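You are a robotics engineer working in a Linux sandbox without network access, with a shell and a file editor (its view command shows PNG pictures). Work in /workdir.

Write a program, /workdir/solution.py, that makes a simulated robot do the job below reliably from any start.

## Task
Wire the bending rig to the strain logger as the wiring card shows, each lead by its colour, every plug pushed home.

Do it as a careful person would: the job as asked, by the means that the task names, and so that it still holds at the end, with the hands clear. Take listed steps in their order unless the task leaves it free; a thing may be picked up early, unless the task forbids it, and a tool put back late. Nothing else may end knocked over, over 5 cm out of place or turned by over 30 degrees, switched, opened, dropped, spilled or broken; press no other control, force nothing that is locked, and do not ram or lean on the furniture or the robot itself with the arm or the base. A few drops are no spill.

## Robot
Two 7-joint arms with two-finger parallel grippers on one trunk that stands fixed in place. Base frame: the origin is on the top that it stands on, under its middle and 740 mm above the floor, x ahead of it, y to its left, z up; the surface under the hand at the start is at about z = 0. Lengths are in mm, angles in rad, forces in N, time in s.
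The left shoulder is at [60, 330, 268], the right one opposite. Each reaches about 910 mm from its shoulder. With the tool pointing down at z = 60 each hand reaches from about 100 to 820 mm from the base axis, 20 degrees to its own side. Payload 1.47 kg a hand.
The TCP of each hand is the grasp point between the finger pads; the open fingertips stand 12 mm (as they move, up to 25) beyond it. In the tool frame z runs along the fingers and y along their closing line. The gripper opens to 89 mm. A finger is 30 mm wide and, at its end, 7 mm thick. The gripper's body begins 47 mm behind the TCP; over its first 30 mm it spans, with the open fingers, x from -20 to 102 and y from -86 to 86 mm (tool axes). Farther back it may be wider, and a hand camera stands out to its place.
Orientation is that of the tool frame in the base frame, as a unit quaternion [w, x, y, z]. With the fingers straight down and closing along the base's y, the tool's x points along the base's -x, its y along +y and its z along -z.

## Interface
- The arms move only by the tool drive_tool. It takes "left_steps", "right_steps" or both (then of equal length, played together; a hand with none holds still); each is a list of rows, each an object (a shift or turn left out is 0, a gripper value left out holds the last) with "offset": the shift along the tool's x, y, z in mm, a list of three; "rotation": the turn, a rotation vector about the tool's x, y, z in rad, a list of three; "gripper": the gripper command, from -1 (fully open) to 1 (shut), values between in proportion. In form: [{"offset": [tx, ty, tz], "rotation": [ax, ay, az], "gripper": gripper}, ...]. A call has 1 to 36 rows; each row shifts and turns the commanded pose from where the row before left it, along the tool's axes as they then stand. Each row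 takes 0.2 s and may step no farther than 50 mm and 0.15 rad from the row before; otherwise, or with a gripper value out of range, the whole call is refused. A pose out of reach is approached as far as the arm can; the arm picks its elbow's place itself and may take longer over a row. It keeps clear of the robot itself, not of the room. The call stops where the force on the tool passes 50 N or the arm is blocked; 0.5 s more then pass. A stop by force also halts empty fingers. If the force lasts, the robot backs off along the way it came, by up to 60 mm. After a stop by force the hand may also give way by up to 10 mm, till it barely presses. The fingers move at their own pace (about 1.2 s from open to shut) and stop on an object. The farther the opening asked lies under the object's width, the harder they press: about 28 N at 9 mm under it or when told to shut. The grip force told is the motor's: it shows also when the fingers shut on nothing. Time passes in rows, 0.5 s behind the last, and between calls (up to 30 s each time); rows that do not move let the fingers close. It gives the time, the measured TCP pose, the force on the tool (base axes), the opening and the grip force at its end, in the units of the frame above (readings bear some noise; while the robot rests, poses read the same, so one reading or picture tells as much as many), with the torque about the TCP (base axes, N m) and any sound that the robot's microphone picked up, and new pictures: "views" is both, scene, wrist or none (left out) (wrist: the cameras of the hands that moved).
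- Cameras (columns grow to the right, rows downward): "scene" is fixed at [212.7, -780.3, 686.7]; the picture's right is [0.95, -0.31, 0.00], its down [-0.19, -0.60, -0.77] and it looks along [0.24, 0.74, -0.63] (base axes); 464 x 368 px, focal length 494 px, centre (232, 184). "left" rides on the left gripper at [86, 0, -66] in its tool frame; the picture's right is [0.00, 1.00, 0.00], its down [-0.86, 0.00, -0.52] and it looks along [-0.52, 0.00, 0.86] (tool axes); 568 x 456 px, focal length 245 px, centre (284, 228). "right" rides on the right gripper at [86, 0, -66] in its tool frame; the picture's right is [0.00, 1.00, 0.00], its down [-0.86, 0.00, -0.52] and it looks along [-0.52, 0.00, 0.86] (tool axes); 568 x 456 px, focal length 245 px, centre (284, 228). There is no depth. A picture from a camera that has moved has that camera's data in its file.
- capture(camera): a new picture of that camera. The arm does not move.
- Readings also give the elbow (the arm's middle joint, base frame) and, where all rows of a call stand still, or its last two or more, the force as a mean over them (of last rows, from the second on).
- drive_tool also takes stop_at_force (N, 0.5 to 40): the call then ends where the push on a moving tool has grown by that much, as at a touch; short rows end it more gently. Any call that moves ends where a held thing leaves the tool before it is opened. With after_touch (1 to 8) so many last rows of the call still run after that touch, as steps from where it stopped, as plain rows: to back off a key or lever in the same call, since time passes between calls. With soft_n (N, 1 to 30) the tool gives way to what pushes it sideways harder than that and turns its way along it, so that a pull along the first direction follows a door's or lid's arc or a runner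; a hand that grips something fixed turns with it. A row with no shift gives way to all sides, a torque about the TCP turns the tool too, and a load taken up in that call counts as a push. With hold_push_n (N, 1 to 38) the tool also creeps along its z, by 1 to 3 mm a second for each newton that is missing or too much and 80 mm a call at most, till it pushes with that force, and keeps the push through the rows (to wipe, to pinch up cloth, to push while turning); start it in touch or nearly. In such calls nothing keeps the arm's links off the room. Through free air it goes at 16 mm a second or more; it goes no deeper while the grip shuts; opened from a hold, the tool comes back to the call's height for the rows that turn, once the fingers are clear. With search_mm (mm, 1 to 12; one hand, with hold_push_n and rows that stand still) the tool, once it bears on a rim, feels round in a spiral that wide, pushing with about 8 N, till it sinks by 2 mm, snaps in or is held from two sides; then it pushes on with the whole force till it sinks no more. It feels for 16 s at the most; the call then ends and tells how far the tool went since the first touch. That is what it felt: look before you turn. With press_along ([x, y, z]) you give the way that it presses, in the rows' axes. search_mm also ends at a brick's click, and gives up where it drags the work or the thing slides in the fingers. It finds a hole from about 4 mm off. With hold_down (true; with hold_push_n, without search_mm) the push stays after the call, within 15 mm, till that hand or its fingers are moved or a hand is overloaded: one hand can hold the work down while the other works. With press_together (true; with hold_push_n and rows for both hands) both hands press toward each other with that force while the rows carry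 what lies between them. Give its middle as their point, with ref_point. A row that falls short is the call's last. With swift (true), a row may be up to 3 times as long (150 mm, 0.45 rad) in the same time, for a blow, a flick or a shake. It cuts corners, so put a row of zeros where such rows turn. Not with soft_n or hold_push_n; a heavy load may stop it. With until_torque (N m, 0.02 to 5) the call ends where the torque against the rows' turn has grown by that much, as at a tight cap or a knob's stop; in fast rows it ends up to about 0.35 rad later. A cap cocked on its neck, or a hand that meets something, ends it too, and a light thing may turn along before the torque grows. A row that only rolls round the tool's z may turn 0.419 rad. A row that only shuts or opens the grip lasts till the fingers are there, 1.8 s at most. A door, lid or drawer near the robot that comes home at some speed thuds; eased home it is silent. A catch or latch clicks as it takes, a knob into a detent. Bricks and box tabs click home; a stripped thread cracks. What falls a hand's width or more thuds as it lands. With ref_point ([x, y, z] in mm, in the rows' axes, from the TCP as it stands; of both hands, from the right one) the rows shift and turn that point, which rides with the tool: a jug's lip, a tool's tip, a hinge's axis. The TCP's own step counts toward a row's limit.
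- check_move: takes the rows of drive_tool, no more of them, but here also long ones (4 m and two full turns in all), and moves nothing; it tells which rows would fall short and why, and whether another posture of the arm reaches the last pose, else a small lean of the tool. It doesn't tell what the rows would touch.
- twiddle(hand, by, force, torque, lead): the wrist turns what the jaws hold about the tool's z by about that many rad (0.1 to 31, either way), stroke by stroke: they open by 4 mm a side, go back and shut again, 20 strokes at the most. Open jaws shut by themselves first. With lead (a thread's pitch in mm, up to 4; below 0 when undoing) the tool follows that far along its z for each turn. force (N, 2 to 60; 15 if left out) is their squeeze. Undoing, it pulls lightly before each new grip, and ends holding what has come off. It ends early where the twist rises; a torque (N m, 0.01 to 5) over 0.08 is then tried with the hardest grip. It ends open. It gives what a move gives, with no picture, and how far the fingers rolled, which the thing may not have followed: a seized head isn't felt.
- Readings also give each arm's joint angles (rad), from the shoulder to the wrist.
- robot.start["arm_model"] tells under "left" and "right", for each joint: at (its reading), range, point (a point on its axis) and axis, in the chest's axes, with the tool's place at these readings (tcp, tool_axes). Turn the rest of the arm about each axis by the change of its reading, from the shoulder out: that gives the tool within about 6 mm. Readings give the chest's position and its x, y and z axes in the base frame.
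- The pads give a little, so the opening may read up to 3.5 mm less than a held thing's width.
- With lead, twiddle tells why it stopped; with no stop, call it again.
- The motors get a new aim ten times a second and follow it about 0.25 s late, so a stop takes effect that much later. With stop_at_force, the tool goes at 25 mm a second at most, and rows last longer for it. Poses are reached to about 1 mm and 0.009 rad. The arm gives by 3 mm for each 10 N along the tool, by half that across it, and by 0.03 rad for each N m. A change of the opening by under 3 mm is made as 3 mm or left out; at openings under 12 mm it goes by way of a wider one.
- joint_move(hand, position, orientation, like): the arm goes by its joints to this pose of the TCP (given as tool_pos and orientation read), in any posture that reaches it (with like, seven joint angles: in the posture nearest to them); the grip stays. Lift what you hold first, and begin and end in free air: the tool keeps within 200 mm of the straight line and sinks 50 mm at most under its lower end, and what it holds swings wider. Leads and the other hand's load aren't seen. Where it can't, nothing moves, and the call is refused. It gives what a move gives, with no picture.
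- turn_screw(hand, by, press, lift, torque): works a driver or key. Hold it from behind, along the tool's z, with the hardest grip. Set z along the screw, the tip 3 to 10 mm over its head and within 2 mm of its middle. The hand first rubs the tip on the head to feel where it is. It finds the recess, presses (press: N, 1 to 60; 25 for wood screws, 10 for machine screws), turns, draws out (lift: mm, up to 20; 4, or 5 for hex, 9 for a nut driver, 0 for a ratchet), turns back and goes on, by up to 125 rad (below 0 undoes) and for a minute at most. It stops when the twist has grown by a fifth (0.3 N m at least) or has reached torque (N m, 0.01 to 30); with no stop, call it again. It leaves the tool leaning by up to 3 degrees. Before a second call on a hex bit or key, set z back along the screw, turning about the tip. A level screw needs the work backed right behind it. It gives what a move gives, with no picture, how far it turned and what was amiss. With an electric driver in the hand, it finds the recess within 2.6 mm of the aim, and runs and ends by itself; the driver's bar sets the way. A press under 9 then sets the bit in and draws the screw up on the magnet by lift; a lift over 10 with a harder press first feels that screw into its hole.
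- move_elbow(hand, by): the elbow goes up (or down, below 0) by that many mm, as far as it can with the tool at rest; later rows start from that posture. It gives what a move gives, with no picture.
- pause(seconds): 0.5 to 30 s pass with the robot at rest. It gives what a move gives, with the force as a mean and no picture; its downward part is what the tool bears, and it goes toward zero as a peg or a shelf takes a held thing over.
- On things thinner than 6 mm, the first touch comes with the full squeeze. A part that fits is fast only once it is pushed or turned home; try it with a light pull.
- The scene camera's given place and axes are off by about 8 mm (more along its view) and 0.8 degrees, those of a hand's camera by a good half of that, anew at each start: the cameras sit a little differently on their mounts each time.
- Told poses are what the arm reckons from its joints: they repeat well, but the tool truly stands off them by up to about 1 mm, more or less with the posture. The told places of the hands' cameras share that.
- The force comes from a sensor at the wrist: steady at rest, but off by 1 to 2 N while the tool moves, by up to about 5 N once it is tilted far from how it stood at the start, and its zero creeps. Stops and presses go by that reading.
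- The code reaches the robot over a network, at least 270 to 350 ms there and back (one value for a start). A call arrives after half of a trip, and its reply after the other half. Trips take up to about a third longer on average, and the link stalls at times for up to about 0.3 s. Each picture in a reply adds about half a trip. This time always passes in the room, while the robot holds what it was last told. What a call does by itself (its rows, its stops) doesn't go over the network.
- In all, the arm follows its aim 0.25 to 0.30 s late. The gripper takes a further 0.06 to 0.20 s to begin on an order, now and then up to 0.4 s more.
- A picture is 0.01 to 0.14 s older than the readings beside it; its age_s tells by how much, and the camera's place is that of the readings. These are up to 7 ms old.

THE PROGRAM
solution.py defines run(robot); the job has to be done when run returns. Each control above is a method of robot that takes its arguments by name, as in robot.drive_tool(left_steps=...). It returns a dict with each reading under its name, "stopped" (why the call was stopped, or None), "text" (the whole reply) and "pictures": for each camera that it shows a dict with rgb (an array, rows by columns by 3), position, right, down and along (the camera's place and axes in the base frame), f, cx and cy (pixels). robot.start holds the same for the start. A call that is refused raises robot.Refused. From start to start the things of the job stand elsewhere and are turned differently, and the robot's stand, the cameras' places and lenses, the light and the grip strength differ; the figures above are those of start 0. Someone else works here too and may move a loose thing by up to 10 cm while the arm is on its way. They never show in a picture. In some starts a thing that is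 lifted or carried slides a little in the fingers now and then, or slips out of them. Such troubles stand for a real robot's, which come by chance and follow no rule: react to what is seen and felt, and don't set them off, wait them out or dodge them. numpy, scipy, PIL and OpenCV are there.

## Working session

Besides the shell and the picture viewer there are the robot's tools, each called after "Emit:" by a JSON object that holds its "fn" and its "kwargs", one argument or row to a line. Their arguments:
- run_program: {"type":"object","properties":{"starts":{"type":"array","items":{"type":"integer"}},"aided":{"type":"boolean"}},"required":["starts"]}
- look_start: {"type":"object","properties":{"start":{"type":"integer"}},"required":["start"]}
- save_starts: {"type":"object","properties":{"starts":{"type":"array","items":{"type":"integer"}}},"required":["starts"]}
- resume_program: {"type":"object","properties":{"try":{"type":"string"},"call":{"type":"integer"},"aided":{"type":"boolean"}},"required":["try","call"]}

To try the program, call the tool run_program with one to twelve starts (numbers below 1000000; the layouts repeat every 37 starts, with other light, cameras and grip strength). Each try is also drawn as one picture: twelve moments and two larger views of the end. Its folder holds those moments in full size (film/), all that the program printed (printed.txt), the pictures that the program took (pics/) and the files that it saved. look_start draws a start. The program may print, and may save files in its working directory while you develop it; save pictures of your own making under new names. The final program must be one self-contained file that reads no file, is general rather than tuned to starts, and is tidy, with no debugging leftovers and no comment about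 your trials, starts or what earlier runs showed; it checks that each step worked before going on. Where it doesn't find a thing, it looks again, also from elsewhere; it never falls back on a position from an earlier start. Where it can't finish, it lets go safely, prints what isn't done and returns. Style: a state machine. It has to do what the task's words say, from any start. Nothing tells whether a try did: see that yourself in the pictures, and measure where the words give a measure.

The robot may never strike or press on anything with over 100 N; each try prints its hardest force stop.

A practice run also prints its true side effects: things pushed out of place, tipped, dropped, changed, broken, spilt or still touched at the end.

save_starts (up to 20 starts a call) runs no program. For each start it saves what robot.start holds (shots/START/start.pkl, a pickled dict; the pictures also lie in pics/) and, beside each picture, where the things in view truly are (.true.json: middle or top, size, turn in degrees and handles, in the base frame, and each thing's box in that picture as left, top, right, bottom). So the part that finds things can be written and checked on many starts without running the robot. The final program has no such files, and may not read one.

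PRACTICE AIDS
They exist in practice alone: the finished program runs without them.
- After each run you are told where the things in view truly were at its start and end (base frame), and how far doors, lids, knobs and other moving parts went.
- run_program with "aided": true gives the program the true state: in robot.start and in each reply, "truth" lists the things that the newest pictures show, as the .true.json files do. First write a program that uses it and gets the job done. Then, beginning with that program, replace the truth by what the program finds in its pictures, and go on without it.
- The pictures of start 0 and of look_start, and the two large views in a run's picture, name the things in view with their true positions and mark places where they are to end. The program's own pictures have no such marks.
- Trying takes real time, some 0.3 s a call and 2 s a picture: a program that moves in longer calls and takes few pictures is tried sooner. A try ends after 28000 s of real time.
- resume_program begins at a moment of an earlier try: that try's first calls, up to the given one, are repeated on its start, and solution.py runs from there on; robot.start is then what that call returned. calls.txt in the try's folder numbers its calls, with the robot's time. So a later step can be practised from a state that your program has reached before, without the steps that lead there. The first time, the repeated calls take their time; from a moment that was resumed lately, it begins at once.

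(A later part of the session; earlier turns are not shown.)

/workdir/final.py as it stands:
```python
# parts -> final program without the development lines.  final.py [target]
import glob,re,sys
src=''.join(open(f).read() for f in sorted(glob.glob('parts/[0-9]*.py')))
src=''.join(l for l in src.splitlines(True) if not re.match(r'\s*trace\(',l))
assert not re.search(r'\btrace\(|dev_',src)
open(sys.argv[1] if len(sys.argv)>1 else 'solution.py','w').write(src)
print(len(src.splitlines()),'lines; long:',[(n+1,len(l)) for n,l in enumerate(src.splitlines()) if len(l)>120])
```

```bash
cd /workdir && wc -l parts/*.py && cat tmp/x_high.py
```

```text
     7 parts/00_about.py
   181 parts/10_geometry.py
   276 parts/20_view.py
   266 parts/30_plugs.py
    97 parts/40_card.py
   378 parts/45_bench.py
   146 parts/50_arms.py
   812 parts/60_job.py
    24 parts/dev_col.py
    49 parts/dev_collect.py
    26 parts/dev_ins.py
    17 parts/dev_ins2.py
    22 parts/dev_reach.py
    43 parts/dev_rec.py
    27 parts/dev_wig.py
  2371 total


def _exp(self):
    self.untwist()
    for hand in HANDS:
        for x in (140, 210, 280):
            top = viewpoint(hand, x, 50, HOIST_HEIGHT, 90, 0)
            self.make_room(hand, [top])
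            self.travel({hand: viewpoint(hand, 290, 300, 120, 90, 0)})
            self.travel({hand: top})
            trace('top', hand, x, self.arms.readings[hand + "_joint angles"])
            for y, lean in ((50, 0), (50, -25), (50, -45), (0, -45), (-40, -60), (120, 40)):
                trace('  ', y, lean, [z for z in range(600, 801, 40) if self.arms.reaches(hand, [viewpoint(hand, x, y, z, 90, lean)])])
            peak = viewpoint(hand, x, 10, 720, 90, -45)
            if self.arms.reaches(hand, [peak, top]):
                self.arms.move({hand: [peak]}, 10)
                trace('peak', self.arms.readings[hand + "_joint angles"], self.arms.readings[hand + "_elbow"], self.arms.force(hand))
                self.arms.move({hand: [top]}, 10)
                trace('back', self.arms.readings[hand + "_joint angles"], self.arms.readings[hand + "_elbow"], self.arms.force(hand))
        self.travel({hand: viewpoint(hand, *REST_POINT)})


Job.run = _exp
```

```bash
cd /workdir && python3 final.py && python3 lint.py solution.py; cmp solution.py tmp/final_042.py && echo same; sed -n 1,420p parts/60_job.py
```

```text
2124 lines; long: []
undefined {}
unused []
unknown attr set()
same


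# ---------------------------------------------------------------- the job

# Viewpoints of a hand: x, y toward its own side, z, yaw toward its own side and lean in degrees.
SEARCH_POINTS = ((300, 180, 220, 0, 25), (250, 140, 260, 0, 30), (340, 280, 240, 5, 25), (380, 120, 240, 0, 30))
SURVEY_POINTS = ((370, 200, 285, 0, -15), (320, 380, 250, 90, -10), (320, 200, 250, 80, -10), (300, 170, 280, 0, -15))
REST_POINT = (380, 240, 290, 0, 0)
UNWINDING_POINT = (330, 220, 320, 0, 0)
# The same, but x and y count from the middle of the instrument's front.
CALIBRATION_POINTS = ((-110, 0, 170, 0, 20), (-75, 55, 110, -8, 30), (-80, -55, 110, 0, 30), (-110, -10, 125, 60, 15),
                      (-90, -100, 125, 45, 10), (-90, 0, 100, 30, 3), (-70, 20, 110, 0, 4))
# For the card: how far back and aside from over the logger, z and lean.
CARD_POINTS = ((40, 0, 330, 45), (0, 0, 340, 45), (0, -70, 380, 40), (20, 70, 380, 40), (80, 0, 330, 48),
               (40, -200, 360, 42), (40, -300, 360, 42))
# Where a pin feels for its hole: to the left of and above the place where the hole was seen.
PROBES = ((0, 0), (0, 1.5), (0, -1.5), (1.4, 0), (-1.4, 0), (0, 3), (0, -3), (1.3, 1.7), (-1.3, 1.7), (1.3, -1.7),
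          (-1.3, -1.7), (0, 4.5), (0, -4.5), (2.8, 0.8), (-2.8, 0.8), (2.8, -0.8), (-2.8, -0.8))

CRUISE_HEIGHT = 110.0
HAUL_HEIGHT = 85.0
HOIST_HEIGHT = 570.0    # a lead that is held this high hangs free
SNAG_FORCE = 9.0
EMPTY_GRIP = 1.2        # fingers that shut farther hold nothing
ENTERED_GAP = 7.5       # a plug that shows less of its pin is in the hole
HOME_GAP = 1.7          # a plug that shows more of its pin is not home
SURE_SCORE = 0.63       # a plug that shows less clearly may be something else
NO_GRASP_RISK = 10.0    # in the units of a grasp's cost: of a plug that can't be taken where it lies
COVERED_RISK = 6.0      # and of one that will come under a finished lead
MOST_SETBACKS = 20      # for each lead
MOST_INTERRUPTIONS = 20


class State(Enum):
    FIND_INSTRUMENTS = auto()
    READ_CARD = auto()
    SURVEY = auto()
    CHOOSE = auto()
    SHIFT = auto()
    PICK = auto()
    CARRY = auto()
    GIVE_BACK = auto()
    INSERT = auto()
    PRESS_HOME = auto()
    UNPLUG = auto()
    HOIST = auto()
    PUT_DOWN = auto()
    INSPECT = auto()
    RECOVER = auto()
    FINISH = auto()


def viewpoint(hand, x, y, z, yaw, lean, instrument=None):
    side = SIDE[hand]
    if instrument is None:
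        return Pose(np.array([x, side * y, z], float), tool_axes(side * deg(yaw), deg(lean)))
    return Pose(instrument.point(x, side * y, z), tool_axes(instrument.yaw + side * deg(yaw), deg(lean)))


class Job:
    """Each state is the method of its name, which returns the next state."""

    def __init__(self, robot):
        self.robot = robot
        self.arms = Arms(robot)
        self.bench = Bench()
        self.chosen = []
        self.held = {}
        self.setbacks = Counter()
        self.awkward = None     # the end whose plug is to be shifted or unplugged
        self.shifts = Counter()  # of each end since the last plug went in
        self.hoisted = None     # the colour of the lead that was last laid out afresh
        self.interruptions = 0
        self.phantoms = []
        self.second_round = False

    def run(self):
        state = State.FIND_INSTRUMENTS
        while state and self.interruptions <= MOST_INTERRUPTIONS + 5:
            trace('STATE', state.name)
            try:
                state = getattr(self, state.name.lower())()
            except (Interrupted, self.robot.Refused):
                self.interruptions += 1
                state = State.RECOVER
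        self.report()

    # ------------------------------------------------------------ getting about

    def route(self, hand, goal, lowest=CRUISE_HEIGHT):
        """Up, across and down to goal, as high as it takes to pass over what stands between."""
        start = self.arms.pose(hand)
        opening, margin = (14, 25) if hand in self.held else (30, 12)
        half_turn = turn((wrist_turn(hand, goal.yaw) - wrist_turn(hand, start.yaw)) / 2 * UP)
        for floor in np.arange(lowest, 330, 15):
            up, over = (pose.at_height(max(pose.pos[2], floor)) for pose in (start, goal))
            half = Pose(up.pos, half_turn @ up.axes).steps_to(Pose(over.pos, half_turn.T @ over.axes), 999, 9, 2)[0]
            if all(self.bench.clearance(pose, opening) > margin
                   for pose in [up, *up.steps_to(half, 20), *half.steps_to(over, 20)]):
                break
        return [up, half, over, goal]

    def travel(self, goals, openings=None):
        self.arms.move({hand: self.route(hand, goal) for hand, goal in goals.items()}, openings=openings)

    def haul(self, goals, lowest=HAUL_HEIGHT):
        """Travels with a lead: slowly, and no farther if its cord catches."""
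        self.arms.move({hand: self.route(hand, goal, lowest) for hand, goal in goals.items()}, stop_at_force=SNAG_FORCE)

    def make_room(self, hand, poses):
        """Takes the other hand aside if it is near where this one will work."""
        other = OTHER[hand]
        needed = max(SIDE[other] * pose.pos[1] for pose in poses) + 300
        if other not in self.held and SIDE[other] * self.arms.pose(other).pos[1] < needed:
            aside = np.clip(needed + 30, 300, 640)
            self.travel({other: viewpoint(other, 420 - 0.3 * aside, aside, 300, 20, 0)})

    def clear_above(self, pose):
        while self.bench.clearance(pose, 30) < 14:
            pose = pose.shifted(5 * UP)
        return pose

    def look_from(self, hand, pose, opening=20):
        self.make_room(hand, [pose])
        self.travel({hand: self.clear_above(pose)}, {hand: opening})
        return self.arms.look(hand)

    def let_go(self, hand, opening):
        self.held.pop(hand, None)
        self.arms.grip(hand, opening)
        self.arms.withdraw(hand, self.arms.pose(hand).shifted(45 * UP))

    def rise(self, hand):
        """Draws an empty hand slowly up. A cord that has caught on the fingers is given slack till it comes off."""
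        arms, low = self.arms, self.arms.pose(hand)
        for opening in (0, 50, 0):
            if low.pos[2] > 220 or not arms.feel(hand, arms.pose(hand).at_height(230), gently=0):
                return
            slack = 40 * unit(arms.force(hand) * FLAT)
            trace('HOOKED', hand, arms.pose(hand).pos, arms.force(hand))
            arms.feel(hand, self.clear_above(arms.pose(hand).shifted(slack).at_height(60)), gently=0, force=SNAG_FORCE)
            arms.grip(hand, opening)

    def untwist(self):
        """Brings the arms, whose hands are high and face ahead, into their best posture."""
        for hand in filter(self.arms.twisted, HANDS):
            with suppress(self.robot.Refused):
                self.arms.unwind(hand, viewpoint(hand, *UNWINDING_POINT))
                trace('UNWOUND', hand, self.arms.readings[hand + "_joint angles"])

    def work_free(self, hand):
        """Takes an arm that has stuck at a joint's stop a little way to where it can rise again."""
        pose = self.arms.pose(hand)
        outward = 40 * unit(pose.pos * FLAT - [SHOULDER[0], SIDE[hand] * SHOULDER[1], 0])
        for turned, shift in itertools.product(deg([0, 25, -25]), (0, outward)):
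            goal = self.clear_above(Pose(pose.pos + shift + 20 * UP, tool_axes(pose.yaw + turned)))
            if self.arms.reaches(hand, [goal, goal.shifted(60 * UP)]):
                self.arms.feel(hand, goal, gently=0, force=SNAG_FORCE)
                trace('worked free', hand, turned, shift, self.arms.readings[hand + "_joint angles"])
                return

    # ------------------------------------------------------------ the instruments and the card

    def find_instruments(self):
        self.untwist()
        greenness = {}
        for hand in HANDS:
            for point in SEARCH_POINTS:
                view = self.look_from(hand, viewpoint(hand, *point), FULL_OPENING)
                places = [place for rings, place in socket_rows(view)
                          if rings.min() > 0.2 and SIDE[hand] * place[1] > 0]
                if places:
                    self.bench.instruments[hand] = Instrument("logger", places[0])
                    greenness[hand] = front_greenness(view, places[0])
                    break
            else:
                return State.FINISH
        self.bench.instruments[max(greenness, key=greenness.get)].kind = "rig"
        for hand in HANDS:
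            self.calibrate_hand(hand)
        return State.READ_CARD

    def calibrate_hand(self, hand):
        """Finds how the hand's camera sits, and where its instrument stands, from several views of the rings."""
        instrument, views, seen, miss = self.bench.instruments[hand], [], [], np.inf
        for point in CALIBRATION_POINTS:
            pose = self.clear_above(viewpoint(hand, *point, instrument))
            if self.arms.reaches(hand, self.route(hand, pose)):
                views.append(self.look_from(hand, pose))
                seen += ring_sightings(views[-1], instrument, range(SOCKETS), 12)
                if seen:
                    self.arms.mounts[hand], instrument.place, miss = calibrate(seen, instrument, self.arms.mounts[hand])
        trace('cal', hand, len(views), len(seen), miss, self.arms.mounts[hand] * [1, 1, 1, 57, 57, 57], instrument.place * [1, 1, 57.3])
        if len(seen) < 12 or miss > 0.8:
            raise Interrupted("the sockets were not seen well")
        instrument.labels = label_pictures(views, instrument)

    def locate(self, view, instrument):
        free = self.bench.free_sockets(instrument)
        return track(view, instrument, free) or relocate(view, instrument, free)

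    def check_instruments(self):
        """Looks for an instrument anew if none of the latest views shows it in its place."""
        for hand, instrument in self.bench.instruments.items():
            if not self.bench.in_place(instrument):
                for point in SEARCH_POINTS:
                    if self.locate(self.look_from(hand, viewpoint(hand, *point), FULL_OPENING), instrument):
                        break
                trace('PIC relocated', hand, instrument.place * [1, 1, 57.3])

    def read_card(self):
        """Reads the card from one place after another till the readings together leave no doubt."""
        instruments = self.bench.instruments
        hand = next(hand for hand in HANDS if instruments[hand].kind == "logger")
        x, y = min(instruments[hand].place[0] + 70, 450), SIDE[hand] * instruments[hand].place[1]
        readings, sureness = [], 0.0
        for back, aside, z, lean in CARD_POINTS:
            view = self.look_from(hand, viewpoint(hand, x - back, y + aside, z, 0, lean), FULL_OPENING)
            if (reading := card_reading(view, instruments.values())) is not None:
                readings.append(reading)
                sockets, _, leads = zip(*map(best_pairing, np.sum(readings, axis=0)))
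                sureness = min(leads)
            trace('PIC card', len(readings), '%.3f' % sureness)
            if sureness > 0.07:
                break
        if sureness < 0.02:
            return State.FINISH
        self.bench.ends = [End(colour, instruments[side], int(pairing[number]), side)
                           for number, colour in enumerate(COLOURS) for side, pairing in zip(instruments, sockets)]
        trace('wiring', [(e.colour[0], e.socket) for e in self.bench.ends], dev_save(self))
        return State.SURVEY

    # ------------------------------------------------------------ finding and choosing plugs

    def open_ends(self):
        return [end for end in self.bench.ends if not end.socketed and self.setbacks[end.colour] < MOST_SETBACKS]

    def survey(self):
        """Looks for the loose plugs from two places, and from further ones while any is missing."""
        wanted = Counter(end.colour for end in self.open_ends())
        if not wanted:
            return State.INSPECT
        self.bench.views, sighted = [], {colour: [] for colour in wanted}
        for number, point in enumerate(SURVEY_POINTS):
            self.travel({hand: viewpoint(hand, *point) for hand in HANDS}, dict.fromkeys(HANDS, 20))
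            for hand in HANDS:
                self.arms.raise_elbow(hand)
                view = self.arms.look(hand)
                trace('PIC survey')
                self.bench.views.append(view)
                for colour in wanted:
                    sighted[colour] += lying_plugs(view, colour, self.bench.solids(), view.pos, 380)
            best = {colour: self.likeliest(sighted[colour])[:count] for colour, count in wanted.items()}
            if number == 0:
                self.untwist()
            elif all(len(plugs) == wanted[colour] and plugs[-1].score > SURE_SCORE for colour, plugs in best.items()):
                break
        self.check_instruments()
        for colour, plugs in best.items():
            ends = [end for end in self.open_ends() if end.colour == colour]
            for end in ends:
                end.plug = max(plugs, key=lambda plug: SIDE[end.hand] * plug.along(60)[1], default=None)
                if end.plug and len(plugs) < len(ends) and SIDE[end.hand] * end.plug.along(60)[1] < 0:
                    end.plug = None
            trace('seen', colour, [e.plug and (*e.plug.centre[:2].round().astype(int).tolist(), round(e.plug.yaw * 57.3), round(e.plug.score * 100)) for e in ends])
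        return State.CHOOSE

    def likeliest(self, plugs):
        """The distinct plugs among these sightings that can be of one lead; those count less where none was found."""
        def credit(plug):
            return plug.score - 0.08 * sum(np.linalg.norm(plug.centre - spot) < 12 for spot in self.phantoms)

        plugs = [plug for plug in plugs if credit(plug) > 0.45 and not self.bench.behind_instruments(plug.centre)]
        plugs = distinct(sorted(plugs, key=credit, reverse=True))
        return [plug for plug in plugs if np.linalg.norm(plug.centre - plugs[0].centre) < LEAD_LENGTH + 25]

    def urgency(self, colour):
        """A lead that is begun, lies on top or near the instruments goes early, one that has given trouble late."""
        ends = self.bench.lead(colour)
        distance = np.mean([self.bench.instrument_distance(end.plug.centre) for end in ends if end.plug])
        begun = colour == self.hoisted or any(end.socketed for end in ends)
        return 100 * begun - 0.03 * distance - 4 * self.setbacks[colour]

    def choose(self):
        """Has plugs shifted that lie badly or would come under a finished lead; then takes the next lead."""
        bench = self.bench
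        lying = [end for end in self.open_ends() if end.plug]
        if not lying:
            return State.INSPECT
        bench.plan_order({end.colour: self.urgency(end.colour) for end in lying})
        first = bench.order[0]
        trace('lead', first, ''.join(c[0] for c in bench.order))
        lying.sort(key=lambda end: (bench.order.index(end.colour), -bench.awkwardness(end)))
        options = {end: self.first_in_reach(bench.barrel_grasps(end)) for end in lying if end.colour == first}
        grasps = list(filter(None, options.values()))
        for end, grasp in options.items():
            trace('choose', end.colour, end.hand, grasp and (grasp.hand, grasp.opening, round(float(grasp.cost), 2)), bench.instrument_distance(end.plug.centre))
            if not grasp:
                end.bad_places.append(end.plug.centre)
            if self.shifts[end] < (4 if grasps else 9) and self.plan_shift(end, grasp.cost if grasp else NO_GRASP_RISK):
                return State.SHIFT
        untaken = [end for end in bench.lead(first) if not end.socketed and not options.get(end)]
        if not grasps or any(not self.shifts[end] for end in untaken) and self.setbacks[first] < 3:
            return self.after_setback(first)
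        in_the_way = (end for end in lying[len(options):] if self.shifts[end] < 3 and bench.covered(end, first))
        if not untaken and any(self.plan_shift(end, COVERED_RISK) for end in in_the_way):
            return State.SHIFT
        for end in untaken:
            end.plug = None     # its lead is hoisted by the other plug
        apart = sum(SIDE[grasp.hand] * grasp.pose.pos[1] for grasp in grasps)
        self.chosen = grasps if apart > 280 and all(grasp.hand == grasp.end.hand for grasp in grasps) else grasps[:1]
        return State.PICK

    def after_setback(self, colour):
        """A plug of that lead can't be had. It is sought again; then the other plug is drawn out to hoist it by."""
        self.setbacks[colour] += 3
        self.hoisted = None
        self.awkward = next((end for end in self.bench.lead(colour) if end.socketed), None)
        return State.UNPLUG if self.awkward and 6 <= self.setbacks[colour] <= 15 else State.SURVEY

    def hover(self, grasp):
        return self.clear_above(grasp.pose.shifted(70 * UP))

    def first_in_reach(self, grasps):
        """The best grasp that the arm gets to. Doubtful ones count only once the lead has given trouble."""
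        return next((grasp for grasp in grasps[:8] if grasp.cost < max(self.setbacks[grasp.end.colour] - 5, 4.5)
                     and self.arms.reaches(grasp.hand, [*self.route(grasp.hand, self.hover(grasp)), grasp.pose])), None)

    def plan_shift(self, end, risk):
        """Chooses a grasp on a plug, its cord or the lead's other plug to move it by, if that lessens its risk."""
        bench, partner = self.bench, self.bench.partner(end)
        if risk < 1 + self.shifts[end]:
            return False
        choices = [bench.end_grasps(end)]
        if end.plug.score > SURE_SCORE:
            choices += [bench.cord_grasps(end), bench.end_grasps(partner) if partner.plug else []]
        awkwardness, profits = bench.awkwardness(end), {}
        for grasp in filter(None, map(self.first_in_reach, choices)):
            unexplained = max(4 * risk - awkwardness, 0) * (grasp.end is end)
            share = (bench.best_shift(grasp, end)[1] + unexplained - 4) / max(awkwardness, 4 * risk)
            profits[grasp] = risk * min(share, 1) - (grasp.cost - 1) - (grasp.end is partner) - 0.3 * self.shifts[end]
        trace('shift options', end.colour, end.hand, round(float(awkwardness)), [(g.kind, g.end.hand[0], g.hand[0], round(float(g.cost), 1), round(float(c), 1)) for g, c in profits.items()])
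        best = max(profits, key=profits.get, default=None)
        self.awkward, self.chosen = end, [best]
        return bool(best) and profits[best] > min(10 - self.setbacks[end.colour], 0) * (risk == NO_GRASP_RISK)

    # ------------------------------------------------------------ taking hold

    def approach(self):
        if len(self.chosen) == 1:
            self.make_room(self.chosen[0].hand, [self.chosen[0].pose])
        self.travel({grasp.hand: self.hover(grasp) for grasp in self.chosen},
                    {grasp.hand: grasp.opening for grasp in self.chosen})

    def look_closer(self, grasp):
        """The grasp, corrected by a look from just above; None if the plug is not there any more."""
        end, view = grasp.end, self.arms.look(grasp.hand)
        other = self.bench.partner(end).plug
        plugs = [plug for plug in lying_plugs(view, end.colour, self.bench.solids(), end.plug.centre, 50)
                 if plug.score > 0.42 and not (other and np.linalg.norm(plug.centre - other.centre) < 12)]
        trace('PIC close', end.colour, grasp.hand, [((p.centre - end.plug.centre)[:2], round(wrap(p.yaw - end.plug.yaw) * 57), round(p.score * 100)) for p in plugs[:2]])
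        if not plugs:
            self.phantoms.append(end.plug.centre)
            return None
        end.plug = max(plugs, key=lambda plug: plug.score - 0.004 * np.linalg.norm(plug.along(15) - end.plug.along(15)))
        self.bench.views.append(view)
        options = self.bench.barrel_grasps(end) if grasp.kind == "barrel" else self.bench.end_grasps(end)
        return next((option for option in options if option.hand == grasp.hand
                     and abs(wrap(option.pose.yaw - grasp.pose.yaw)) < deg(40)), None)

    def take(self, grasp):
        """Feels its way down and shuts the fingers; True if they then hold what they should, just off the table."""
        arms, hand, width = self.arms, grasp.hand, GRIP_WIDTH[grasp.kind]
        arms.move({hand: [self.hover(grasp)]}, 15, {hand: grasp.opening})
        touched = arms.feel(hand, grasp.pose.shifted(-4 * UP), gently=14)
        trace('down', grasp.end.colour, hand, grasp.kind, 'cost', grasp.cost, 'touched', touched, 'off', arms.pose(hand).pos - grasp.pose.pos, arms.force(hand))
        if arms.pose(hand).pos[2] - grasp.pose.pos[2] < {"barrel": 4.0, "ends": 7.0, "cord": 2.0}[grasp.kind]:
            arms.move({hand: [arms.pose(hand).shifted(0.8 * touched * UP)]})
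            gap = arms.grip(hand, width - 4 if grasp.kind == "ends" else 0)
            trace('gap', gap, arms.force(hand), arms.pose(hand).pos[2])
            if grasp.kind != "cord" and gap < width - 3:
                self.phantoms.append(grasp.end.plug.centre)
            elif EMPTY_GRIP < gap < width + 1.3:
                self.hold(grasp, grasp.end.plug)
                arms.move({hand: [grasp.pose.shifted(7 * UP)]}, 4)
                return True
        self.let_go(hand, grasp.opening)
        self.rise(hand)
        return False

    def hold(self, grasp, plug):
        """Notes that the hand, where it stands, has taken hold of that plug."""
        pose = grasp.pose = self.arms.pose(grasp.hand)
        grasp.plug = grasp.taken = Plug(pose.to_tool(plug.centre) * [1, 0, 1], unit(plug.axis @ pose.axes * [1, 0, 1]))
        self.held[grasp.hand] = grasp

    def note_miss(self, grasp):
        self.bench.missed.append(grasp)
        self.setbacks[grasp.end.colour] += 1

    def count_shift(self):
        self.shifts[self.awkward] += 1
        self.setbacks[self.awkward.colour] += self.shifts[self.awkward] > 3

    def shift(self):
        """Moves a plug that can't be taken by its barrel, or would be in the way, to a better place."""
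        self.approach()
        arms, grasp = self.arms, self.chosen[0]
        hand = grasp.hand
        if grasp.kind == "ends":
            grasp = self.look_closer(grasp)
        if not grasp or not self.take(grasp):
            self.note_miss(self.chosen[0])
            return State.SURVEY
        self.count_shift()
        move = self.bench.best_shift(grasp, self.awkward)[0]
        lift = (55 if self.bench.crosses_arch(grasp, move) else 14) * UP
        trace('shift by', move, 'from', grasp.pose.pos, 'lift', lift[2])
        self.make_room(hand, [grasp.pose.shifted(move)])
        way = [grasp.pose.shifted(stage + lift) for stage in (0, *detours(grasp, move))]
```

```bash
cd /workdir && sed -n 420,812p parts/60_job.py
```

```text
        way = [grasp.pose.shifted(stage + lift) for stage in (0, *detours(grasp, move))]
        if arms.drive(arms.rows({hand: way}, 5), stop_at_force=6):
            trace('CAUGHT', arms.pose(hand).pos, arms.force(hand))
            self.note_miss(grasp)
            arms.move({hand: arms.pose(hand).steps_to(grasp.pose.shifted(7 * UP), 30)[:1]}, 10)
        self.set_down(grasp)
        return State.SURVEY

    def set_down(self, grasp):
        """Lowers what is held straight to the table and leaves it there."""
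        self.arms.feel(grasp.hand, self.arms.pose(grasp.hand).at_height(grasp.pose.pos[2] + 1), gently=8)
        self.let_go(grasp.hand, grasp.opening)
        self.rise(grasp.hand)

    def pick(self):
        """Takes both plugs of a lead before lifting either, so that neither is dragged about."""
        self.approach()
        for planned in self.chosen:
            grasp = self.look_closer(planned)
            if not grasp or not self.take(grasp):
                self.note_miss(planned)
                for other in list(self.held.values()):
                    self.set_down(other)
                return State.SURVEY
        with suppress(Slipped):
            self.draw_clear()
        return State.CARRY

    def draw_clear(self):
        """Backs the held plugs' pins from under any cord, lifts them and brings them in front of the instruments."""
        ways = {}
        for hand, grasp in self.held.items():
            instrument, pose = grasp.end.instrument, self.arms.pose(hand)
            backed = pose.shifted(-22 * heading(pose.yaw))
            if self.bench.clearance(backed, 14) > 4 and self.arms.reaches(hand, [backed]):
                pose = backed
            out = -max(instrument.local(pose.pos)[0] + 55, 0) * instrument.inward
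            ways[hand] = [pose, pose.shifted(40 * UP), pose.shifted(40 * UP + out)]
        self.arms.move(ways, stop_at_force=SNAG_FORCE)

    # ------------------------------------------------------------ plugging in

    def lost(self, grasp):
        return self.arms.opening(grasp.hand) < GRIP_WIDTH[grasp.kind] - 3

    def forget_lost(self):
        for hand, grasp in list(self.held.items()):
            if self.lost(grasp):
                trace('LOST', hand, grasp.end.colour, self.arms.opening(hand))
                self.setbacks[grasp.end.colour] += 1
                grasp.end.plug = None
                self.let_go(hand, 26)

    def before_socket(self, grasp, distance):
        seat = grasp.end.seat()
        return grasp.pose_for(seat.along(BARREL_END - PIN_TIP - distance), seat.yaw, grasp.tilt)

    def over_socket(self, grasp):
        """Where a held plug waits and is looked at; on every other try nearer the instrument's middle."""
        instrument = grasp.end.instrument
        aside = -55 * (grasp.tries % 2) * np.sign(instrument.socket_offset(grasp.end.socket)) * leftward(instrument.yaw)
        return self.clear_above(self.before_socket(grasp, 30).shifted(aside).at_height(CRUISE_HEIGHT))

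    def choose_tilt(self, grasp):
        """Takes the best tilt with which the arm gets to the socket and away again."""
        tilts = self.bench.tilts(grasp.end, grasp.hand)
        for grasp.tilt in [*tilts[:3], tilts[0]]:
            home = self.before_socket(grasp, BARREL_END - PIN_TIP)
            way = [*self.route(grasp.hand, self.over_socket(grasp)), home, home.shifted(60 * UP)]
            if self.arms.reaches(grasp.hand, way):
                break
        trace('tilt', grasp.end.colour, grasp.hand, np.degrees(grasp.tilt), np.degrees(tilts[:3]))

    def unfinished(self):
        """The plugs that are in their sockets but not home."""
        return [end for end in self.bench.ends
                if end.socketed and not end.home and self.setbacks[end.colour] < MOST_SETBACKS + 4]

    def carry(self):
        """Brings what is held over its socket; a second hand waits aside if the sockets are close."""
        self.forget_lost()
        if not self.held:
            return State.PRESS_HOME if self.unfinished() else State.SURVEY
        for grasp in self.held.values():
            partner = self.bench.partner(grasp.end)
            if not (partner.socketed or partner.plug):
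                return State.HOIST
            if grasp.tilt is None:
                self.choose_tilt(grasp)
        goals = {hand: self.over_socket(grasp) for hand, grasp in self.held.items()}
        first = next(iter(goals))
        if len(goals) == 2:
            second = goals[OTHER[first]]
            lacking = max(250 - (goals["left"].pos - goals["right"].pos)[1], 0)
            goals[OTHER[first]] = self.clear_above(second.shifted(-SIDE[first] * lacking * leftward(second.yaw)))
        else:
            self.make_room(first, goals.values())
        try:
            self.haul(goals)
        except Slipped:
            self.interruptions += 1
            return State.CARRY
        except Interrupted:
            trace('SNAG', [self.arms.force(h) for h in goals], [self.arms.pose(h).pos for h in goals])
            return State.GIVE_BACK
        return State.INSERT

    def give_back(self):
        """Lays one plug of a lead that has caught back where it was taken, to draw the lead out by the other."""
        self.haul({hand: grasp.pose.shifted(10 * UP) for hand, grasp in self.held.items()}, lowest=0)
        grasps = list(self.held.values())
        grasp = grasps[self.setbacks[grasps[0].end.colour] % len(grasps)]
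        self.note_miss(grasp)
        self.set_down(grasp)
        grasp.end.plug, self.awkward = None, self.bench.partner(grasp.end)
        return State.UNPLUG if self.awkward.socketed else State.CARRY

    def fit_to_insert(self, view, grasp):
        """Whether the right plug is held, with no other cord, and so that the hand can bring it to its seat."""
        seat, colour = grasp.end.seat(), grasp.end.colour
        hand = grasp.pose_for(seat.centre, seat.yaw, grasp.tilt).to_base(gripper_surface(14))
        plug = Plug(view.tool.to_base(grasp.plug.centre), view.tool.axes @ grasp.plug.axis)
        trace('fit', plug_colour(view, plug), fouled(view, colour, plug), self.bench.instrument_distance(hand).min())
        caught = grasp.end.fouls < 3 and fouled(view, colour, plug)     # what shows every time is a reflection
        grasp.end.fouls += caught
        return (plug_colour(view, plug) == colour and not caught
                and grasp.plug.centre[2] < FINGERTIP + 0.5 and self.bench.instrument_distance(hand).min() > -6)

    def gap(self, grasp):
        """How far the tip of a held plug's pin is from where it will be when the plug is home."""
        tip = self.arms.pose(grasp.hand).to_base(grasp.plug.along(PIN_TIP))
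        return grasp.end.gap(tip) + PIN_TIP

    def enter_hole(self, grasp):
        """Feels for the hole with the pin, where it should be and then round about; True if the pin is in."""
        arms, hand, instrument = self.arms, grasp.hand, grasp.end.instrument
        arms.move({hand: [self.before_socket(grasp, 14).at_height(arms.pose(hand).pos[2] - 10),
                          self.before_socket(grasp, 7)]}, 10)
        for left, up in PROBES[:5 + 6 * grasp.tries]:
            offset = left * leftward(instrument.yaw) + up * UP
            arms.move({hand: [self.before_socket(grasp, 4).shifted(offset)]})
            arms.feel(hand, self.before_socket(grasp, BARREL_END - PIN_TIP).shifted(offset), gently=20, force=6)
            gap = self.gap(grasp)
            trace('feel', (left, up), gap, arms.force(hand))
            if gap > ENTERED_GAP and "snap" not in arms.heard:
                gap -= arms.push(hand, instrument.inward, most=9.5, room=gap - ENTERED_GAP)[1]
            if self.lost(grasp):
                return False
            if gap < ENTERED_GAP or "snap" in arms.heard:
                return True
            trace('RIM', gap)
            arms.move({hand: [arms.pose(hand).shifted((self.gap(grasp) - 20) * instrument.inward)]}, 3)
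        return False

    def insert(self):
        """Checks the socket's place and the hold on the plug, feels the pin into the hole and pushes it home."""
        arms = self.arms
        self.forget_lost()
        if not self.held:
            return State.CARRY
        hand, grasp = next(iter(self.held.items()))
        end, view = grasp.end, arms.look(hand)
        expected = end.seat().centre
        located = self.locate(view, end.instrument)
        seen = held_plug(view, grasp.taken)
        trace('PIC held', end.colour, hand, 'track', located, end.seat().centre - expected, 'hold', grasp.taken.centre, 'seen', seen.centre, np.degrees(np.arcsin(seen.axis[2])), seen.score, 'gap', arms.opening(hand), dev_hold(end.colour, arms.pose(hand)))
        grasp.plug = seen if seen.score > 0.38 and grasp.tries % 2 == 0 else grasp.taken
        if np.linalg.norm(end.seat().centre - expected) > 8:
            return State.CARRY
        if not self.fit_to_insert(view, grasp):
            self.setbacks[end.colour] += 1
            return State.PUT_DOWN
        arms.heard = ""
        if not (located and self.enter_hole(grasp)):
            self.setbacks[end.colour] += 1
            grasp.tries += 1
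            return State.CARRY if grasp.tries < 3 else State.PUT_DOWN
        if "snap" not in arms.heard:
            arms.push(hand, end.instrument.inward, most=22, room=np.clip(self.gap(grasp), 3, 10) + 0.5)
        end.socketed, end.home, end.plug = True, "snap" in arms.heard, None
        self.shifts.clear()
        trace('INSERTED', end.colour, end.hand, end.home, arms.force(hand))
        self.let_go(hand, 26)
        return State.CARRY

    def look_at_socket(self, end, aside=0):
        """A view from above the socket; None if the instrument is not to be found in it."""
        left = end.instrument.socket_offset(end.socket) + aside
        outward = max(15 - np.degrees(wrist_room(end.hand, end.seat(), 0)), 0)
        pose = viewpoint(end.hand, -20, SIDE[end.hand] * left + outward, 140, outward, 0, end.instrument)
        view = self.look_from(end.hand, pose, 70)
        return view if self.locate(view, end.instrument) else None

    def press_home(self):
        """Presses a plug that did not snap in from behind, where it can't slide through the fingers."""
        end = self.unfinished()[0]
        self.setbacks[end.colour] += 2
        plug = self.look_at_plug(end)
        if not plug:
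            return State.CARRY
        gap = end.gap(plug.centre)
        if end.presses >= 2 and gap > HOME_GAP:
            self.awkward = end
            return State.UNPLUG
        end.presses += 1
        if self.grip_socketed(end, plug, BOOT_GRIP_POINT) > 5:
            force, _ = self.push_steadied(end, plug.axis, most=37, room=gap + 5)
            end.home = "snap" in self.arms.heard or force > 30 and gap < HOME_GAP
            trace('PRESSED', end.colour, end.hand, end.home, force)
        self.let_go(end.hand, 24)
        return State.CARRY

    def unplug(self):
        """Draws a plug out again: one that will not go home, or one whose lead's other plug is out of reach."""
        arms, end = self.arms, self.awkward
        hand, end.presses = end.hand, 0
        plug = self.look_at_plug(end)
        if not plug:
            return State.CARRY
        if self.grip_socketed(end, plug, GRIP_POINT) > 11:
            pose = arms.pose(hand)
            self.hold(Grasp(end, "barrel", hand, pose, 26, 0, tilt=0.0), plug)
            if self.push_steadied(end, -plug.axis, most=30, room=16)[1] > 14:
                end.socketed = end.home = False
                arms.withdraw(hand, pose.shifted(-30 * plug.axis))
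                trace('UNPLUGGED', end.colour, hand, arms.opening(hand))
                return State.PUT_DOWN if self.bench.partner(end).socketed else State.HOIST
        self.let_go(hand, 24)
        return State.CARRY

    def look_at_plug(self, end):
        """The plug in that end's socket. If there is none to be seen, that is looked into."""
        view = self.look_at_socket(end)
        plug = view and socketed_plug(view, end.colour, end.seat())
        trace('PIC press', end.colour, end.hand, plug and end.gap(plug.centre))
        if not plug:
            self.judge(end)
        return plug

    def grip_socketed(self, end, plug, grip_point):
        """Shuts the fingers on a plug in its socket and returns their opening; 0 if they did not get there."""
        axes = tool_axes(plug.yaw, GRIP_LEAN, self.bench.tilts(end, end.hand)[0])
        pose = Pose.placing(grip_point, plug.centre, axes)
        self.travel({end.hand: pose.shifted(40 * UP - 3 * plug.axis)}, {end.hand: 24})
        if self.arms.feel(end.hand, pose, gently=0, force=6):
            return 0
        opening = self.arms.grip(end.hand, 0)
        end.socketed = opening > EMPTY_GRIP
        return opening

    def push_steadied(self, end, way, most, room):
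        """Pushes or pulls a socketed plug while the other hand keeps the light logger from sliding."""
        other = OTHER[end.hand]
        clear = end.instrument.kind == "logger" and self.steady(other, end)
        self.arms.heard = ""
        outcome = self.arms.push(end.hand, way, most, room)
        if clear:
            self.arms.withdraw(other, clear)
        return outcome

    def steady(self, hand, end):
        """Holds the logger down near that end's socket. Returns the pose to withdraw to, or None."""
        logger, side = end.instrument, SIDE[hand]
        axes = tool_axes(logger.yaw + side * np.pi / 2, deg(-38))
        for aside, depth in ((55, 65), (80, 75), (110, 85)):
            left = np.clip(logger.socket_offset(end.socket) + side * aside, -125, 125)
            pose = Pose.placing(np.array([-15, 0, FINGERTIP]), logger.point(depth, left, LOGGER_HEIGHT), axes)
            near, clear = pose.shifted(15 * UP), pose.shifted(15 * UP - 90 * axes[:, 2])
            way = [*self.route(hand, clear), near]
            if self.arms.reaches(hand, [*way, pose]):
                self.arms.move({hand: way}, 25, {hand: 25})
                if self.arms.feel(hand, pose.shifted(-8 * UP), gently=20):
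                    self.arms.hold_down(hand, 25)
                trace('STEADY', aside, self.arms.pose(hand).pos - pose.pos, self.arms.force(hand))
                return clear
        trace('NO STEADY')
        return None

    def hoist(self):
        """Lifts a lead by one plug till the other hangs clear of all that it lay among, and lays it out afresh."""
        hand, grasp = next(iter(self.held.items()))
        grasp.end, far = sorted(self.bench.lead(grasp.end.colour), key=lambda end: end.hand != hand)
        self.setbacks[far.colour] += 2
        self.hoisted, far.plug, side = far.colour, None, SIDE[hand]
        self.shifts.clear()
        spots = np.array([(x, -side * 50, PLUG_RADIUS) for x in range(140, 281, 10)])
        x = spots[np.argmin(self.bench.place_costs(far, spots, np.full(len(spots), -side * np.pi / 2))
                            + self.bench.dangers(far, spots)), 0]
        top = viewpoint(hand, x, 50, HOIST_HEIGHT, 90, 0)
        self.make_room(hand, [top])
        with suppress(Interrupted):
            self.haul({hand: top})
        trace('PIC hoisted', hand, self.arms.pose(hand).pos, self.arms.force(hand), self.arms.call("capture", camera="scene") and '')
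        self.haul_to_free_place(grasp, np.array([290, side * 430, 0]))
        self.set_down(grasp)
        return State.CARRY

    def put_down(self):
        """Lays one held plug in a free place, to be taken afresh."""
        self.forget_lost()
        if self.held:
            grasp = next(iter(self.held.values()))
            try:
                if grasp.tilt is not None:
                    self.haul_to_free_place(grasp, grasp.end.seat().along(-120))
                    self.note_miss(grasp)
            finally:
                self.set_down(grasp)
        return State.CARRY

    def haul_to_free_place(self, grasp, near):
        """Brings a held plug over the best place about that point, with its pin toward the hand's side."""
        yaw = SIDE[grasp.hand] * deg(75)
        grasp.end.plug = Plug(near * FLAT + PLUG_RADIUS * UP, heading(yaw))
        grasp.pose = grasp.pose_for(grasp.end.plug.centre, yaw)
        grasp.pose = grasp.pose.shifted(self.bench.best_shift(grasp, grasp.end)[0])
        goal = self.clear_above(grasp.pose.shifted(55 * UP))
        self.make_room(grasp.hand, [goal])
        self.haul({grasp.hand: goal})

    def recover(self):
        """After a move that went wrong: frees the wrists, has what is held laid down and draws the hands up."""
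        for hand in HANDS:
            if hand not in self.held:
                self.arms.grip(hand, max(self.arms.opening(hand), 24))
            if self.arms.at_stop(hand):
                self.work_free(hand)
        if self.held:
            return State.PUT_DOWN
        for hand in HANDS:
            self.rise(hand)
            pose = self.arms.pose(hand)
            self.arms.feel(hand, pose.shifted(60 * unit(viewpoint(hand, *REST_POINT).pos - pose.pos)), gently=0)
        if self.interruptions > MOST_INTERRUPTIONS:
            return State.FINISH
        return State.CARRY if self.bench.ends else State.FIND_INSTRUMENTS

    # ------------------------------------------------------------ the end

    def inspect(self):
        """Looks at every socket, more closely if it is not as believed, and takes up again what is amiss."""
        for hand in HANDS:
            ends = sorted((end for end in self.bench.ends if end.hand == hand), key=lambda end: end.socket)
            for group in (ends[:3], ends[3:]):
                view = self.look_at_socket(group[1])
                trace('PIC inspect', hand, bool(view))
                for end in group:
                    if not self.as_believed(view, end):
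                        self.judge(end)
        if not (self.unfinished() or self.open_ends() or self.second_round):
            self.begin_second_round()
        if self.unfinished():
            return State.PRESS_HOME
        return self.after_setback(self.open_ends()[0].colour) if self.open_ends() else State.FINISH

    def begin_second_round(self):
        """Gives the leads that were given up one more chance, now that the others are done."""
        self.second_round = True
        self.setbacks = Counter(dict.fromkeys(COLOURS, 3))
        self.shifts.clear()
        trace('second round', [(e.colour, e.hand) for e in self.bench.ends if not e.home])

    @staticmethod
    def as_believed(view, end):
        plug = view and socketed_plug(view, end.colour, end.seat())
        trace('  seat', end.colour, end.home, plug and end.gap(plug.centre), plug and plug.score)
        return end.home and end.gap(plug.centre) < HOME_GAP if plug else not end.socketed

    def judge(self, end):
        """Settles by closer looks whether a doubtful plug is home, only started or not in its socket."""
        views = list(filter(None, (self.look_at_socket(end, aside) for aside in (-12, 12))))
        gaps = [end.gap(plug.centre) for view in views if (plug := socketed_plug(view, end.colour, end.seat()))]
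        trace('judge', end.colour, end.hand, len(views), gaps)
        if views:
            end.socketed = bool(gaps)
            end.home = end.home and end.socketed and np.mean(gaps) < HOME_GAP

    def finish(self):
        if self.bench.instruments:
            self.travel({hand: viewpoint(hand, *REST_POINT) for hand in HANDS})
        return None

    def report(self):
        if not self.bench.ends:
            print("Not done: no lead is plugged in, as the instruments or the wiring card could not be made out.")
        for end in self.bench.ends:
            if not end.home:
                print(f"Not done: the {end.colour} lead is not home in the {end.instrument.kind}'s "
                      f"socket {end.socket + 1} from the left.")


def run(robot):
    Job(robot).run()
```

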